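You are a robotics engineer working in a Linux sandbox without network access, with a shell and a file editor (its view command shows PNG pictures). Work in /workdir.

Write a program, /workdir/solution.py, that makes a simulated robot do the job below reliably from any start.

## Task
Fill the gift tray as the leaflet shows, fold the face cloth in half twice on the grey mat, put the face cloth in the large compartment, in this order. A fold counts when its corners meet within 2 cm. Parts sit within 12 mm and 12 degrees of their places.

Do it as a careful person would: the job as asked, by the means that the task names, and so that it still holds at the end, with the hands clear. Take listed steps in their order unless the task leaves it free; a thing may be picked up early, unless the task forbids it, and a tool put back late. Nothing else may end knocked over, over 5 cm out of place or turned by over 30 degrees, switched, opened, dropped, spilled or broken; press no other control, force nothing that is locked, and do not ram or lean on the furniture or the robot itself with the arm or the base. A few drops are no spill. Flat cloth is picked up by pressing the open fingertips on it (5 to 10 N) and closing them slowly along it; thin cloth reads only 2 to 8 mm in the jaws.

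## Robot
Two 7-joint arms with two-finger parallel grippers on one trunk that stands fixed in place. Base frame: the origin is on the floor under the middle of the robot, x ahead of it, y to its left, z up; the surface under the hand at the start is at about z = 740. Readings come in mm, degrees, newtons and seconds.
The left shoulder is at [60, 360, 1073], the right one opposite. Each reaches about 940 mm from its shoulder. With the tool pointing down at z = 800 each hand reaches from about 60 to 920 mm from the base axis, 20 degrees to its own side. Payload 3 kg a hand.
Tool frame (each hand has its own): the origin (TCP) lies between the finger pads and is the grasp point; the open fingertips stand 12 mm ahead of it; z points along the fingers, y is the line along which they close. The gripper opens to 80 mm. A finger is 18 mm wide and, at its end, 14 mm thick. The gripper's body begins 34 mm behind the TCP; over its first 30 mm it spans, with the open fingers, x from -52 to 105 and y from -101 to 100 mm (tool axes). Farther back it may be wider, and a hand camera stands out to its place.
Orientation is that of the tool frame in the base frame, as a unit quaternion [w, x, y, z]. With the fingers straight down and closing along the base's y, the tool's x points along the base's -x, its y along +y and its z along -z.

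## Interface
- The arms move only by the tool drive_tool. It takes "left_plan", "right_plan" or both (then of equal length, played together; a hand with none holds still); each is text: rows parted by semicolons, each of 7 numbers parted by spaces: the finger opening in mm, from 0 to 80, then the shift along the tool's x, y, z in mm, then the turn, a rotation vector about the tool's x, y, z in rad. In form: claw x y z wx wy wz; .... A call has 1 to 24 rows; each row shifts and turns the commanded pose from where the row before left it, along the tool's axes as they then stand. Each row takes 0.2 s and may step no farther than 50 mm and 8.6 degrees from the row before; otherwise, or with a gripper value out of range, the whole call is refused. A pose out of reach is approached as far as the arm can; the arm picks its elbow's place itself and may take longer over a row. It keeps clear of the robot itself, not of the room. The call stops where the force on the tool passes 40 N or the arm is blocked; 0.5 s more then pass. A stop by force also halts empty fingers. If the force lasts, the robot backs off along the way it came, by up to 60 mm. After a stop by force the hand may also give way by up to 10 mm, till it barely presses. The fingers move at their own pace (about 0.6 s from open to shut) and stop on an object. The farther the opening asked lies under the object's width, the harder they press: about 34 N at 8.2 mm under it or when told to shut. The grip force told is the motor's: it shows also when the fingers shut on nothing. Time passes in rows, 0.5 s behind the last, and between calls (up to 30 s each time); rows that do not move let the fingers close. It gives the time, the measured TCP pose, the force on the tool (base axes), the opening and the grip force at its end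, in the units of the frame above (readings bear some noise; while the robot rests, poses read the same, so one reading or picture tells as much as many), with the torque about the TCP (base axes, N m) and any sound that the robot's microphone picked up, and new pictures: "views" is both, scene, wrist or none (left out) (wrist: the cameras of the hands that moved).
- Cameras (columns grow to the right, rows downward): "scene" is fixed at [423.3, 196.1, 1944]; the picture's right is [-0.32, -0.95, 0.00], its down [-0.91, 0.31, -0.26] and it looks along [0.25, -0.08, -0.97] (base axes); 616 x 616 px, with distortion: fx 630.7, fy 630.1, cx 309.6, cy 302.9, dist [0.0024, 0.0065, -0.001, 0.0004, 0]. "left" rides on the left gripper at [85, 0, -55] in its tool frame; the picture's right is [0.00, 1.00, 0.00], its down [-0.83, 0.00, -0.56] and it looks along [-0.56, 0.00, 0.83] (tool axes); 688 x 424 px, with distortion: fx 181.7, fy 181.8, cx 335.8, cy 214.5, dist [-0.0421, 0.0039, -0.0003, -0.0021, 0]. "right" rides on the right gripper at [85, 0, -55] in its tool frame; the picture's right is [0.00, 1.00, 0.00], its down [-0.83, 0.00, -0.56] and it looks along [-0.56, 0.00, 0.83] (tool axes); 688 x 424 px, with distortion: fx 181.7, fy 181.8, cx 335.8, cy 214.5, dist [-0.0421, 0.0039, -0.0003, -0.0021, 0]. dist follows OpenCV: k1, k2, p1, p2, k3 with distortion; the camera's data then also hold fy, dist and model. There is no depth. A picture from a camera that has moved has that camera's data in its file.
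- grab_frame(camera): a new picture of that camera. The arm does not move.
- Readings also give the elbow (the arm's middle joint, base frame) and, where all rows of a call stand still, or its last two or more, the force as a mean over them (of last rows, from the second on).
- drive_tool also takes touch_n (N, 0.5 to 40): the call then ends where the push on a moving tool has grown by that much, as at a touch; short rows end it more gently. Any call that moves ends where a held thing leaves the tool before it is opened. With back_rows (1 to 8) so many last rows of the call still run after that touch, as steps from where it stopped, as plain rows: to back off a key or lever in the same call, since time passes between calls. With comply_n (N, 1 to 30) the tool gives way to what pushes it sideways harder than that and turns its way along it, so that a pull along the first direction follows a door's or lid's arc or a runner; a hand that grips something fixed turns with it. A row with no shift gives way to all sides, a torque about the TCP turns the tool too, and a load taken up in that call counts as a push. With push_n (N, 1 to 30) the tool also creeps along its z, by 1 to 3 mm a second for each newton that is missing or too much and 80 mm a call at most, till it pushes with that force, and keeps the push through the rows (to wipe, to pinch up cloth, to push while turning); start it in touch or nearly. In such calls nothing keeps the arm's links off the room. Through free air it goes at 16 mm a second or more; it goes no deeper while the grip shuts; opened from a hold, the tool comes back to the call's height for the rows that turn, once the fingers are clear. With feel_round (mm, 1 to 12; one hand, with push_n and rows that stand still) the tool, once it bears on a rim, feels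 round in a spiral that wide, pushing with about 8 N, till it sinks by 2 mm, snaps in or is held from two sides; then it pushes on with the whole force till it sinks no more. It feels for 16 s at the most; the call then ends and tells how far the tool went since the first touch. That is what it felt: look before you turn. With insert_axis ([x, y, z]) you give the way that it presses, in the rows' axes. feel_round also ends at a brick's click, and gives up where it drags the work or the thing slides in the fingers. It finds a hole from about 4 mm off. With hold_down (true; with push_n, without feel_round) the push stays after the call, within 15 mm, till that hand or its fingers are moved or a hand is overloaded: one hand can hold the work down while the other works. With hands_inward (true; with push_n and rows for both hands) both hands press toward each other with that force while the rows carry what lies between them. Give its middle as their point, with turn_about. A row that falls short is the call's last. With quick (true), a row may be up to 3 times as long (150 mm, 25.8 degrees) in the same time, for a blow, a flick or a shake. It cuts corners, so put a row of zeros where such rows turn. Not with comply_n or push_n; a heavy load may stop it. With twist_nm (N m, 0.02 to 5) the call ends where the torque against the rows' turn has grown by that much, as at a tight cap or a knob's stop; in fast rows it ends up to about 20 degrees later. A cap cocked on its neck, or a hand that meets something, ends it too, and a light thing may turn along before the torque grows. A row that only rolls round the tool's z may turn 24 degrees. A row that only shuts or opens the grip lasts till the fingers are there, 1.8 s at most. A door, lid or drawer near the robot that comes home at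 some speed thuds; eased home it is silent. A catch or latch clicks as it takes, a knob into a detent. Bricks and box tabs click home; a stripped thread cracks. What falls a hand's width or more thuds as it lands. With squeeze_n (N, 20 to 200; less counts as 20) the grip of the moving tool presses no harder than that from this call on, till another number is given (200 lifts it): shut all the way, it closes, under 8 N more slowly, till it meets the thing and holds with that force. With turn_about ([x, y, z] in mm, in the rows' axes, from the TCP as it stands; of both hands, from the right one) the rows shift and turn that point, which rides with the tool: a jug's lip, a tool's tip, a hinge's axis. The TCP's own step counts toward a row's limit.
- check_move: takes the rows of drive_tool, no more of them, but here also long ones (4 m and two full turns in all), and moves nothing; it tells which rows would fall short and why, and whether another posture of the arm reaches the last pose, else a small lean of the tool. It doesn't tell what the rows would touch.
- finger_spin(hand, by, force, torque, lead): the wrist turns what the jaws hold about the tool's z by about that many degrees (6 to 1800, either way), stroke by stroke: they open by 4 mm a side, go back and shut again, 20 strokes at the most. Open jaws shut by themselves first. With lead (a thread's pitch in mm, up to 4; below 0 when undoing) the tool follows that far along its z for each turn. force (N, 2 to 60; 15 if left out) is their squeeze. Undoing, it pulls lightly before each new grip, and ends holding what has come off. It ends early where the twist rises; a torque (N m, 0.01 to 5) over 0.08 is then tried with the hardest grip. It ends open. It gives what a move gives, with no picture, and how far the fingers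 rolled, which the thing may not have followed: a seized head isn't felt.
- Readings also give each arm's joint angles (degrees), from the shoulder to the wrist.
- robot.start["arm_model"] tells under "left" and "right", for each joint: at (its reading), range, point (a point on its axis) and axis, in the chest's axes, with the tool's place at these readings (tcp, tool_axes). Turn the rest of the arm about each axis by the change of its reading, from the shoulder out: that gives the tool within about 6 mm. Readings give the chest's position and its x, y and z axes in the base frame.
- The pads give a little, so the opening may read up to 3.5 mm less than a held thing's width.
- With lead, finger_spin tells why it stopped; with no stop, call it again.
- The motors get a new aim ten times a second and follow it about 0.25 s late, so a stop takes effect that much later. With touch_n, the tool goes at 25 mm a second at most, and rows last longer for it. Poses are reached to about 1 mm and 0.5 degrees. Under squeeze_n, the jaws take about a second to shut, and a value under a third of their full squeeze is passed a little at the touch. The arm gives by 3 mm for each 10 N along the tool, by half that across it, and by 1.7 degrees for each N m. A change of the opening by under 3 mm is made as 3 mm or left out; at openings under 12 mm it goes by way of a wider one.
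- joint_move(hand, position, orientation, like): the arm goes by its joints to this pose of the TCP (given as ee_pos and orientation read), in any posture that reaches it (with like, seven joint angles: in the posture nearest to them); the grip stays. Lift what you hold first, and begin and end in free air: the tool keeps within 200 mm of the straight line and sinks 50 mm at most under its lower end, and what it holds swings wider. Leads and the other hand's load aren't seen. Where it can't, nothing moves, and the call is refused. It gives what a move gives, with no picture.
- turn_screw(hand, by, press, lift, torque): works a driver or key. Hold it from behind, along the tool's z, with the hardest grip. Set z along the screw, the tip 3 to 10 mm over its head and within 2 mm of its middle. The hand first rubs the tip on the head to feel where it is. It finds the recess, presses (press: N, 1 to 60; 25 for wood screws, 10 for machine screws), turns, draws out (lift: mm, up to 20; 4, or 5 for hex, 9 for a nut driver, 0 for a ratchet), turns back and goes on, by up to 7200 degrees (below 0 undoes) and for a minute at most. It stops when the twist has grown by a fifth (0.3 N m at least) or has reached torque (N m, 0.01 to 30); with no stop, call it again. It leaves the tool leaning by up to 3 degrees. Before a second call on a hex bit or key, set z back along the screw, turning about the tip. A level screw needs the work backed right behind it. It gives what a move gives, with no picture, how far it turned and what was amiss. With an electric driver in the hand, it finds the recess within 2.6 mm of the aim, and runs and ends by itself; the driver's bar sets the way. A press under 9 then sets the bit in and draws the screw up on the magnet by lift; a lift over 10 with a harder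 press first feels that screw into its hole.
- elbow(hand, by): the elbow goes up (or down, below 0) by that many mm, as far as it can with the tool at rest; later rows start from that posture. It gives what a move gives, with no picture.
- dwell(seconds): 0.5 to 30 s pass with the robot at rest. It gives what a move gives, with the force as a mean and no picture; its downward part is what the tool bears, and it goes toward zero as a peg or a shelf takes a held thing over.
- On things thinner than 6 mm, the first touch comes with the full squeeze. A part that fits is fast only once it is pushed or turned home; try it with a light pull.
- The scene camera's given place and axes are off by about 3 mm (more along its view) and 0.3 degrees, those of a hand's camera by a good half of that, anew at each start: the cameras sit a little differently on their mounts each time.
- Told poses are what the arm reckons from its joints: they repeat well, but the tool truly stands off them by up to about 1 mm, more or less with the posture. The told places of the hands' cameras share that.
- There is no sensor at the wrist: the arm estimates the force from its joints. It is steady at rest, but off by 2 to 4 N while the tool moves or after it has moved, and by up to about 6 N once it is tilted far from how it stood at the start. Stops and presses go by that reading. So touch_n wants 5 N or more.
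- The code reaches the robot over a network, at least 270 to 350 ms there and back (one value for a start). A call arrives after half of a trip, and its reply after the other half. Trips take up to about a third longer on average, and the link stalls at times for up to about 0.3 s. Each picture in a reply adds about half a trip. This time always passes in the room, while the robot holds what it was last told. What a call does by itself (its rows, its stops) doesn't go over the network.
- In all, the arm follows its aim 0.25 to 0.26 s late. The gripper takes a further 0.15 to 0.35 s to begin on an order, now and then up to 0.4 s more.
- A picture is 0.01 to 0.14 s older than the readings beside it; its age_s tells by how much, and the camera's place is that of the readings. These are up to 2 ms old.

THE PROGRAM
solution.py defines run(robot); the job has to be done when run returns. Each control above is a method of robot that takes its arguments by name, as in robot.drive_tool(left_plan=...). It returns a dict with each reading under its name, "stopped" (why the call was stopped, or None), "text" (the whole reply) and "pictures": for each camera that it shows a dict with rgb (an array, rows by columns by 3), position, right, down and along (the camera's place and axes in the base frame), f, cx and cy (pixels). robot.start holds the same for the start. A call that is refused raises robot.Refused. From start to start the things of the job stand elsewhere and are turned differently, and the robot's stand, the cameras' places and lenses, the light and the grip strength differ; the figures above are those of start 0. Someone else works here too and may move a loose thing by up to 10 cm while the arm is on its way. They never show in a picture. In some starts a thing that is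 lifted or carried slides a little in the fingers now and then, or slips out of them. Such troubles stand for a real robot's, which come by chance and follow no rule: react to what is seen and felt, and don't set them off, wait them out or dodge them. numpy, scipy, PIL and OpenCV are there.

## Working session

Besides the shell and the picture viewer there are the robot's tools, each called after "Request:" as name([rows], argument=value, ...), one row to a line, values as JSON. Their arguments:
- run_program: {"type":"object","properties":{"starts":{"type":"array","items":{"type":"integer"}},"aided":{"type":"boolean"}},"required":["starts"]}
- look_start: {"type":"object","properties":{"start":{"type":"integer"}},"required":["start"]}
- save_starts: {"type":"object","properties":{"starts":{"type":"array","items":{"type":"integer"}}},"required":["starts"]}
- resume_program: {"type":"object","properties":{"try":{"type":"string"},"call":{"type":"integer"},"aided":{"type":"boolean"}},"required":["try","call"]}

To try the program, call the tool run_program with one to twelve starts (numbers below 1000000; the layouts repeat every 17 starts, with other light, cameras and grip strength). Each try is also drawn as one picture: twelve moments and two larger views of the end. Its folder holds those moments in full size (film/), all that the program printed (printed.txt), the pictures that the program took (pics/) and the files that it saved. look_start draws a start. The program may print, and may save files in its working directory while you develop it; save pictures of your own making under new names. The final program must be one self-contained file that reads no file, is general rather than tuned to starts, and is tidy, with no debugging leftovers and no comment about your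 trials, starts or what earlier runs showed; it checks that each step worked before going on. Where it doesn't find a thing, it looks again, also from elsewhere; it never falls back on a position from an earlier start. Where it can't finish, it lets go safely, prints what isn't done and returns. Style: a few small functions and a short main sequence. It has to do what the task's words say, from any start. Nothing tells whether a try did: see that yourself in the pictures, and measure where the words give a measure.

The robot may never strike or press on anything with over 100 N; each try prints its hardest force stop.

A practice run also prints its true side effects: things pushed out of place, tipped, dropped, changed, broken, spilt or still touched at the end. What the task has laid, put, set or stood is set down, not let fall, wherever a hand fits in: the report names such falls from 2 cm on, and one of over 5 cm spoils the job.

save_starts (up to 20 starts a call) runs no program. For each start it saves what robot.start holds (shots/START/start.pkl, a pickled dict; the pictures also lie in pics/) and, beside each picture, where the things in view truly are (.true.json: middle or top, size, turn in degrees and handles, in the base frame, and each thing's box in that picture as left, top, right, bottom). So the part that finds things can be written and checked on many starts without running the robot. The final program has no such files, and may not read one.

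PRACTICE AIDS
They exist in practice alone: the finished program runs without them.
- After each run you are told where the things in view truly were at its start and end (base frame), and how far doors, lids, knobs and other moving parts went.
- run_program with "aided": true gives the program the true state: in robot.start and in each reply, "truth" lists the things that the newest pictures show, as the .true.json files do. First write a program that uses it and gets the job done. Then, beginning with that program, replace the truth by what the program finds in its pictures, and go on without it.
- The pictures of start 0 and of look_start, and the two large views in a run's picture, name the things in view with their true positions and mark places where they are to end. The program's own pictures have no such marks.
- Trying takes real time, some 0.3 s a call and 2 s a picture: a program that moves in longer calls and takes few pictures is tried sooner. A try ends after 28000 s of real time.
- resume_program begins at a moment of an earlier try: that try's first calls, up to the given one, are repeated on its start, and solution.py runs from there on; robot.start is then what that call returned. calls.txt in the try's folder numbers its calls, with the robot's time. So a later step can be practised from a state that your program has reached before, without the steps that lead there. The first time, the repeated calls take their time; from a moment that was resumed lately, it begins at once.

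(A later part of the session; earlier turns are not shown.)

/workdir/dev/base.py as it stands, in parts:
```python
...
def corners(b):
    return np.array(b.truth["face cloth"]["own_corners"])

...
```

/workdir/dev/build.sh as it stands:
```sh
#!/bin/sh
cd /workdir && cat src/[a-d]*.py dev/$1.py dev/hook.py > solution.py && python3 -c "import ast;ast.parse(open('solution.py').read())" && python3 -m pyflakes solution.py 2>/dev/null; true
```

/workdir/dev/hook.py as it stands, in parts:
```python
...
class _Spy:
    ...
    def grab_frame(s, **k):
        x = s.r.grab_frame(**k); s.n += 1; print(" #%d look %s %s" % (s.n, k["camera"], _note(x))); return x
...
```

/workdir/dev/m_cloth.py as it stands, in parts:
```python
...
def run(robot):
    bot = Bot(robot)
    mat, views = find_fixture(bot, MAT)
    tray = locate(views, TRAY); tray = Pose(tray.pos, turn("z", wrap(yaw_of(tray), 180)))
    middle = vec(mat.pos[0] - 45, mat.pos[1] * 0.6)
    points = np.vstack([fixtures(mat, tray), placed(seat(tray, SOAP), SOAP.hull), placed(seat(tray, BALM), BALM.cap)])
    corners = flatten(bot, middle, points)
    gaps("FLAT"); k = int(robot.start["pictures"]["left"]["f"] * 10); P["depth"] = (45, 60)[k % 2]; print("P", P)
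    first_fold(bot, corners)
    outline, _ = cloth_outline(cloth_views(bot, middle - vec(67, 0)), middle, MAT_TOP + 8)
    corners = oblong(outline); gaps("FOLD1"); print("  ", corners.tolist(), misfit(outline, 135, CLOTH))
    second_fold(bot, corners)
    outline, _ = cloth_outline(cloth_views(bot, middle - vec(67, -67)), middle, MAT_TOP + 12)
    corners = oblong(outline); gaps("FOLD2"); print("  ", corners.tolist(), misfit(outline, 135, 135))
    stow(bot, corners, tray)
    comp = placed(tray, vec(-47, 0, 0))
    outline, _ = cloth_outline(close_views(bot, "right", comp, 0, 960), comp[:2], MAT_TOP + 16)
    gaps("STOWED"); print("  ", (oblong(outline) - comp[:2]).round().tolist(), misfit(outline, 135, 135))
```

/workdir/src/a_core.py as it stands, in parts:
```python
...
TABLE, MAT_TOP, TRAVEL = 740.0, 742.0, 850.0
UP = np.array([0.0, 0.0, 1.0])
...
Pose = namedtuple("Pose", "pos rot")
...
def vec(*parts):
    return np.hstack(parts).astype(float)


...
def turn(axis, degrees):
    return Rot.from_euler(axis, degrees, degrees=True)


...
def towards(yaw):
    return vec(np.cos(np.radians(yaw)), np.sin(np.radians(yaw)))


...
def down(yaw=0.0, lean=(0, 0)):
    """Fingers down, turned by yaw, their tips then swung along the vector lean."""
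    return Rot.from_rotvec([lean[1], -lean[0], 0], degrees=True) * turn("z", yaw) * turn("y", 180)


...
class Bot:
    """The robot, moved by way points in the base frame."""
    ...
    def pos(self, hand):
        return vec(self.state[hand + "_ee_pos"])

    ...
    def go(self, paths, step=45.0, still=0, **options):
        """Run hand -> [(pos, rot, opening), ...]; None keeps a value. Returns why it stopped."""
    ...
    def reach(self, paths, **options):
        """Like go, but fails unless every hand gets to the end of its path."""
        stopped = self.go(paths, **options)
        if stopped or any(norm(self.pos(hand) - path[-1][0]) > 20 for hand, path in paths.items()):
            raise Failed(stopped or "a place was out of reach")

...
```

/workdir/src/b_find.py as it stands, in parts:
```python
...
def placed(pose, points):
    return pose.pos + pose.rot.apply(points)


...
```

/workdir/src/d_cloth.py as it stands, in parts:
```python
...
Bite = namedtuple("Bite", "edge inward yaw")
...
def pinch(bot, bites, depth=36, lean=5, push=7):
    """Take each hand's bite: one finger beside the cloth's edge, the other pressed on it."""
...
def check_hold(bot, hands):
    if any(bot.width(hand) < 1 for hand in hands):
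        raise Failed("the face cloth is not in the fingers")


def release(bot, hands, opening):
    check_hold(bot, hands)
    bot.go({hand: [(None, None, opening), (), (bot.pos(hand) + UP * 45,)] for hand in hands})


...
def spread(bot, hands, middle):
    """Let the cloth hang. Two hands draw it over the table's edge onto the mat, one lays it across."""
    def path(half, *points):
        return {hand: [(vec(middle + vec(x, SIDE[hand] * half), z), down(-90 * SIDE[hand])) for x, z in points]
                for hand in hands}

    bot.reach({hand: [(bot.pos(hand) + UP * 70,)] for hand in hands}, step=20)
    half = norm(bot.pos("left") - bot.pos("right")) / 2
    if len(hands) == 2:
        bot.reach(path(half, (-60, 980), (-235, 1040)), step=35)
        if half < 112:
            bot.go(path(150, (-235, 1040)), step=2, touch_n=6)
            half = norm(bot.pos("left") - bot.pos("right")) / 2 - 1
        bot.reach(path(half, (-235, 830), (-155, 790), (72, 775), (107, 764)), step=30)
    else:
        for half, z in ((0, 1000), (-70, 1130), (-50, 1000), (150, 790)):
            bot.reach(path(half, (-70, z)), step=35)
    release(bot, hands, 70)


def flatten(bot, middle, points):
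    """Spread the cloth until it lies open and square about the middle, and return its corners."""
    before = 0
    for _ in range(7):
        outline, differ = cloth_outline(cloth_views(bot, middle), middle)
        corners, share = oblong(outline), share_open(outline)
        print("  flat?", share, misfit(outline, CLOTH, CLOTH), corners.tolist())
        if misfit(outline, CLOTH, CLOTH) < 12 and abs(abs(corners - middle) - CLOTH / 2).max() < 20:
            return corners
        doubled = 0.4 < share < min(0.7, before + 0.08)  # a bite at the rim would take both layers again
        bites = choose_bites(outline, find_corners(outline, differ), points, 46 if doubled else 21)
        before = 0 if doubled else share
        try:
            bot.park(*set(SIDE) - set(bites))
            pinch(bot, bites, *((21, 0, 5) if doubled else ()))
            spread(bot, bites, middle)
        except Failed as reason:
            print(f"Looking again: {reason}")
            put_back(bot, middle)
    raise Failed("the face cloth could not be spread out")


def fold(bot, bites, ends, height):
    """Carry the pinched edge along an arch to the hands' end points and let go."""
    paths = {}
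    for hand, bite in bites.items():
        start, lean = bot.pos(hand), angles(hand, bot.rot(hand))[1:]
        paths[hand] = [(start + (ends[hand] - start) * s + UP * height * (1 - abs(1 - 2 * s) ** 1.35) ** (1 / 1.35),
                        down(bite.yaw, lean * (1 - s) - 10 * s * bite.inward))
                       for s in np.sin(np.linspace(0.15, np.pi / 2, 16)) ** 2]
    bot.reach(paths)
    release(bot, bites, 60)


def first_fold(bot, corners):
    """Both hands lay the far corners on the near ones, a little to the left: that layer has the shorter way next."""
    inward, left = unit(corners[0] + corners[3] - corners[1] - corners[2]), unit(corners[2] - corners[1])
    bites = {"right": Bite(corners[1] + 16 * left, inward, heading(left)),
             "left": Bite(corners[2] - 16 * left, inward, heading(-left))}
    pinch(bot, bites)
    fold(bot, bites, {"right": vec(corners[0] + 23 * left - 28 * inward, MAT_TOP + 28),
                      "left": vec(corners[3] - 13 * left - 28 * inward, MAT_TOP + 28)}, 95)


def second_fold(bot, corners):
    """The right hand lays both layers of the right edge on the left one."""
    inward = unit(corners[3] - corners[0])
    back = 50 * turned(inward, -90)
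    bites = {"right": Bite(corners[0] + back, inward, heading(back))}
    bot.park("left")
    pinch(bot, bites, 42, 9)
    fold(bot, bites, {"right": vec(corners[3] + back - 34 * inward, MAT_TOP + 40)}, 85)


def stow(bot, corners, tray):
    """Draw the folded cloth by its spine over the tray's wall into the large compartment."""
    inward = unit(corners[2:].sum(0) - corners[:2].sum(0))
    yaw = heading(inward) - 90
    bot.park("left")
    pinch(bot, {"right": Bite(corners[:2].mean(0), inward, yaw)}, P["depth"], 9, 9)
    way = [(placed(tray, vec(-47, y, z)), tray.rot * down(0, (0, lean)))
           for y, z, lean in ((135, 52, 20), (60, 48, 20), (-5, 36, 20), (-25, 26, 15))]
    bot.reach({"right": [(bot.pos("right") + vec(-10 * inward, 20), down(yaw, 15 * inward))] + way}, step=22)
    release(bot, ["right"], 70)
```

View /tmp/a.png

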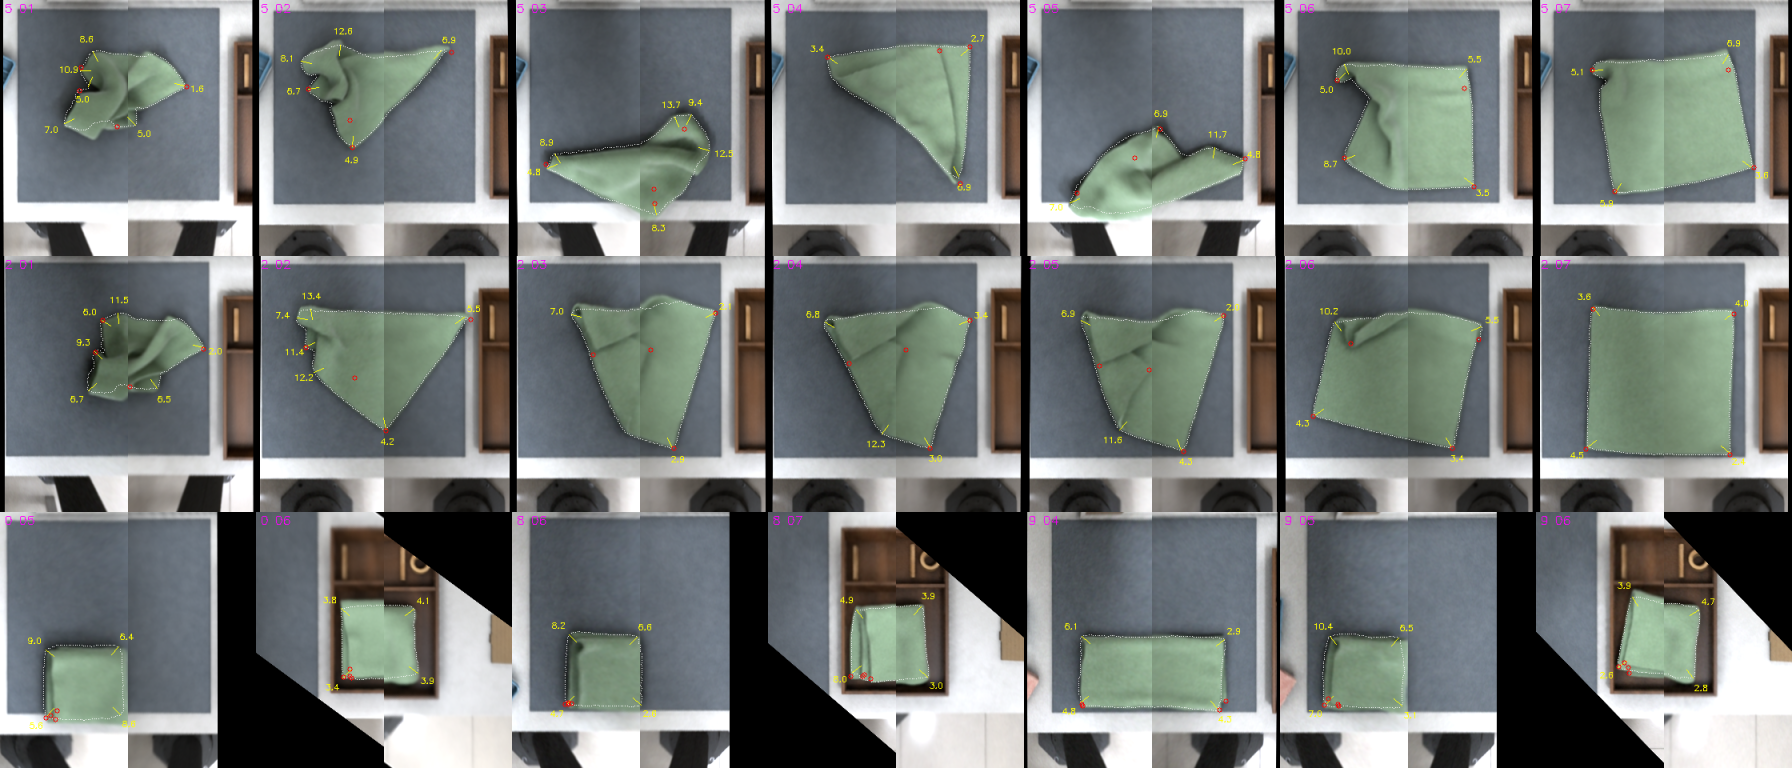

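```bash
cd /workdir && dev/lg 022_start8 200 | tail -14 | head -8 | cut -c1-150; cat > dev/m_x.py <<'E'
def run(robot):
    bot = Bot(robot); bot.grip["right"] = 67
    tray = Pose(vec(625, -275, 754), turn("z", 0)); h = "right"
    pics = []
    def snap(): pics.append(robot.grab_frame(camera=h)["pictures"][h]["rgb"][110:400, 190:490])
    snap()
    inward = towards(88)
    for a, b in ((0, .35), (.35, .65), (.65, 1)):
        p = bot.pos(h)
        bot.go({h: [(p + vec(inward, 0) * (max(0, s - 0.1) - max(0, a - .1)) * 33.5, None, 67 * (1 - s)) for s in np.linspace(a, b, 5)]}, push_n=9, still=2)
        snap()
    way = [(placed(tray, vec(-47, y, z)), tray.rot * down(0, (0, lean)))
           for y, z, lean in ((135, 52, 20), (60, 48, 20), (-5, 36, 20), (-25, 26, 15), (-15, 26, 15), (-5, 26, 15), (5, 26, 15), (15, 26, 15))]
    for w in [(bot.pos("right") + vec(-10 * inward, 20), down(-2, 15 * inward))] + way:
        bot.reach({"right": [w]}, step=22); snap()
    release(bot, ["right"], 70); snap(); snap(); snap()
    cv2.imwrite("m.png", np.vstack([np.hstack(pics[i:i + 5]) for i in (0, 5, 10)])[..., ::-1])
E
dev/build.sh m_x
```

```text
 [[483.0599173913207, 21.405907948336054], [614.0599173913207, 24.905907948336054], [620.0599173913207, 157.40590794833605], [485.0599173913207, 161.4
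 #81 l[498.8 419.2 1019.2] a[0 0 -1] F[1 0 0] w79.9 
 #82 r[549.8 52.1 788.3] a[-2 0 9] F[2 1 0] w68.2 
 #83 r[549.7 49.6 760.9] a[-2 0 9] F[1 3 3] w68.2 
 #84 r[549.8 49.9 760.4] a[-2 0 9] F[-2 -2 10] w68.2 
 #85 r[552.2 77.6 763.2] a[-2 1 9] F[1 -8 8] w11.0 cloth [[490,156,751],[486,157,745],[487,150,768],[486,160,760]] 0.2 789.0
 #86 r[574.3 -300.5 776.1] a[0 0 15] F[1 1 0] w11.0 cloth [[509,-218,755],[507,-192,749],[506,-225,772],[506,-214,764]] 0.23 799.0
 #87 r[573.9 -300.1 821.1] a[0 0 15] F[4 0 1] w69.5 cloth [[509,-217,755],[507,-192,749],[502,-229,771],[506,-214,763]] 0.26 787.0
```

Request:
resume_program(try="022_start8", call=84, aided=true)

```text
start 8: the program ran to its end; ended at 224 s after 29 calls; force stops 0; side effects: face cloth is still touched; picture: runs/023_start8/film.png
truly, at the start (base frame, mm): soap dish middle [529.0, 305.0, 752.0], turned -127.0 degrees; gift soap middle [840.0, 340.0, 752.0], turned 38.0 degrees; lip balm stick middle [705.0, 322.0, 770.0], turned 58.0 degrees; face cloth middle [657.0, 42.0, 763.0], its own corners [[676.0, 109.0, 745.0], [604.0, 56.0, 745.0], [653.0, -94.0, 745.0], [740.0, 98.0, 746.0]], 34% lying open; grey mat top [655.0, 40.0, 742.0], turned -90.0 degrees; large compartment top [578.0, -275.0, 746.0], turned -90.0 degrees; side wall middle [622.0, 482.0, 768.0], turned -90.0 degrees; side wall middle [577.0, 482.0, 768.0], turned -90.0 degrees; long divider middle [667.0, 482.0, 768.0], turned -90.0 degrees; long divider middle [712.0, 482.0, 768.0], turned -90.0 degrees; board holder middle [645.0, 482.0, 749.0], turned -90.0 degrees; gift tray middle [625.0, -275.0, 754.0], turned -90.0 degrees; thumb nut middle [495.0, 645.0, 748.0], turned -90.0 degrees
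truly, at the end (base frame, mm): soap dish middle [529.0, 305.0, 752.0], turned -127.0 degrees; gift soap middle [840.0, 340.0, 752.0], turned 38.0 degrees; lip balm stick middle [705.0, 322.0, 770.0], turned 58.0 degrees; face cloth middle [575.0, -254.0, 768.0], its own corners [[513.0, -212.0, 754.0], [512.0, -193.0, 749.0], [507.0, -206.0, 771.0], [508.0, -203.0, 763.0]], 21% lying open; grey mat top [655.0, 40.0, 742.0], turned -90.0 degrees; large compartment top [578.0, -275.0, 746.0], turned -90.0 degrees; gift tray middle [625.0, -275.0, 754.0], turned -90.0 degrees; brown mailer left inner wall middle [580.0, -504.0, 741.0], turned to -0.0 degrees (shut 90.0, open 0.0); side wall middle [577.0, 482.0, 768.0], turned -90.0 degrees; side wall middle [622.0, 482.0, 768.0], turned -90.0 degrees; brown mailer left wall top middle [580.0, -535.0, 741.0], turned to -0.0 degrees (shut 90.0, open 0.0); long divider middle [667.0, 482.0, 768.0], turned -90.0 degrees; board holder middle [645.0, 482.0, 749.0], turned -90.0 degrees; brown mailer left outer wall middle [580.0, -567.0, 741.0], turned to -0.0 degrees (shut 90.0, open 0.0); long divider middle [712.0, 482.0, 768.0], turned -90.0 degrees; brown mailer left front ear middle [500.0, -578.0, 741.0], turned to -0.0 degrees (shut 90.0, open 0.0)
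truly, parts that move: brown mailer left inner wall turns from 90 (shut) to 0 (open) degrees: -0 at the start, -0 to -0 on the way, -0 at the end; brown mailer left wall top turns from 90 (shut) to 0 (open) degrees: -0 at the start, -0 to -0 on the way, -0 at the end; brown mailer left outer wall turns from 90 (shut) to 0 (open) degrees: -0 at the start, -0 to -0 on the way, -0 at the end; brown mailer left front ear turns from 90 (shut) to 0 (open) degrees: -0 at the start, -0 to -0 on the way, -0 at the end; brown mailer left back ear turns from 90 (shut) to 0 (open) degrees: 0 at the start, 0 to 0 on the way, 0 at the end
REAL 643
```

```bash
cd /workdir && dev/lg 023_start8 200 | sed -E 's/([0-9]+)\.[0-9]* /\1 /g' | tail -n +2
```

```text
 #2 r[551 55 759.6] a[-2 0 10] F[2 -7 8] w42 cloth [[490,156,751],[486,157,745],[489,146,767],[488,158,760]] 0 782.0
 #4 r[551 65 761.1] a[-2 0 10] F[2 -6 7] w23 
 #6 r[552 77 762.9] a[-2 1 9] F[1 -6 9] w11 cloth [[490,156,751],[486,157,745],[487,149,768],[486,160,760]] 0 787.0
 #8 r[550 68 779.1] a[-2 0 15] F[2 1 -1] w11 cloth [[491,152,751],[486,157,745],[487,146,767],[487,156,760]] 0 803.0
 #10 r[577 -140 805.4] a[0 0 20] F[3 1 -1] w11 cloth [[514,-71,750],[508,-59,745],[509,-77,763],[509,-68,757]] 0 828.0
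 #12 r[577 -214 802 ] a[0 0 20] F[4 0 -1] w11 cloth [[516,-137,752],[513,-119,745],[512,-140,773],[513,-131,759]] 0 825.0
 #14 r[578 -279 789.5] a[0 0 20] F[3 2 1] w11 cloth [[516,-200,758],[512,-187,765],[510,-206,772],[512,-196,766]] 0 813.0
 #16 r[577 -300 780.1] a[0 0 15] F[4 0 -2] w11 cloth [[516,-216,755],[512,-195,749],[511,-224,772],[512,-213,764]] 0 803.0
 #18 r[578 -289 780.1] a[0 0 14] F[2 0 0] w11 
 #20 r[577 -279 780.7] a[0 0 15] F[2 0 2] w11 cloth [[516,-216,755],[512,-195,749],[508,-222,772],[511,-212,763]] 0 804.0
 #22 r[577 -270 780 ] a[0 0 15] F[3 -3 0] w11 cloth [[515,-215,755],[512,-195,749],[506,-218,771],[509,-210,763]] 0 803.0
 #24 r[578 -260 780.2] a[0 0 15] F[2 -3 1] w11 cloth [[513,-213,754],[512,-194,749],[506,-210,772],[508,-205,764]] 0 804.0
 #26 r[578 -259 823.7] a[0 0 15] F[2 1 -1] w70 cloth [[513,-212,754],[512,-193,749],[507,-206,771],[508,-203,763]] 0 811.0
```

View /workdir/runs/023_start8/m.png

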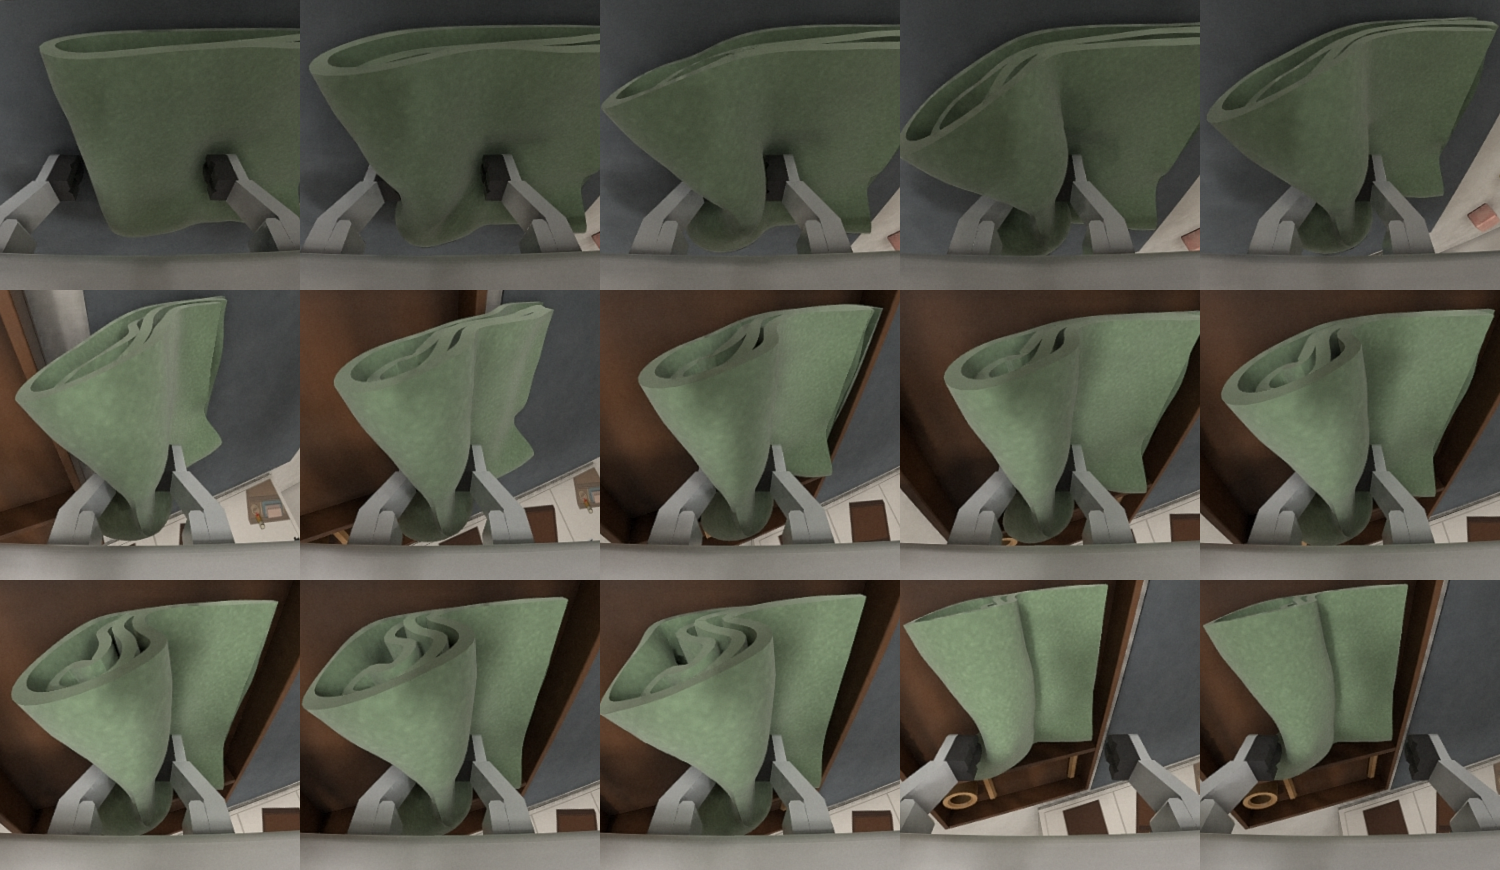

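```bash
cd /workdir && python3 - <<'E'
s=open('src/d_cloth.py').read()
s=s.replace('''def release(bot, hands, opening):
    check_hold(bot, hands)
    bot.go({hand: [(None, None, opening), (), (bot.pos(hand) + UP * 45,)] for hand in hands})
''','''def release(bot, shifts, opening):
    """Open slowly while each hand makes its shift, then rise."""
    check_hold(bot, shifts)
    bot.go({hand: [(bot.pos(hand) + vec(shift, 0) * np.clip(share - 0.25, 0, 1), None, opening * min(share, 1))
                   for share in np.linspace(0.15, 1.25, 9)] + [(bot.pos(hand) + vec(shift, 45),)]
            for hand, shift in shifts.items()})
''')
s=s.replace('release(bot, hands, 70)','release(bot, dict.fromkeys(hands, vec(20, 0)), 70)')
s=s.replace('(107, 764)','(103, 762)')
s=s.replace('''down(bite.yaw, lean * (1 - s) - 10 * s * bite.inward))''','''down(bite.yaw, lean * (1 - s) + 3 * s * bite.inward))''')
s=s.replace('release(bot, bites, 60)','release(bot, {hand: 32 * bite.inward for hand, bite in bites.items()}, 64)')
s=s.replace('- 28 * inward, MAT_TOP + 28)','- 32 * inward, MAT_TOP + 23)').replace('- 34 * inward, MAT_TOP + 40)','- 34 * inward, MAT_TOP + 32)')
s=s.replace('for _ in range(7):','for _ in range(14):')
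i=s.index('    pinch(bot, {"right": Bite(corners[:2]')
s=s[:i]+'''    pinch(bot, {"right": Bite(corners[:2].mean(0) - 8 * inward, inward, yaw)}, P["depth"] + 8, 9, 9)
    end = P["depth"] - 84
    way = [(placed(tray, vec(-47, y, z)), tray.rot * down(0, (0, lean)))
           for y, z, lean in ((135, 52, 20), (60, 48, 20), (end + 20, 38, 20), (end, 34, 5))]
    bot.reach({"right": [(bot.pos("right") + vec(-10 * inward, 20), down(yaw, 15 * inward))] + way}, step=22)
    release(bot, {"right": vec(0, 0)}, 70)
'''
open('src/d_cloth.py','w').write(s)
s=open('dev/m_cloth.py').read()
s=s.replace('k = int(robot.start["pictures"]["left"]["f"] * 10); P["depth"] = (45, 60)[k % 2]','k = int(TRUTH["soap dish"]["centre"][0]); P["depth"] = 28 if k in (870, 617, 529, 642) else 42')
open('dev/m_cloth.py','w').write(s)
E
dev/build.sh m_cloth; python3 -c "import solution"
```

```text
(no output)
```

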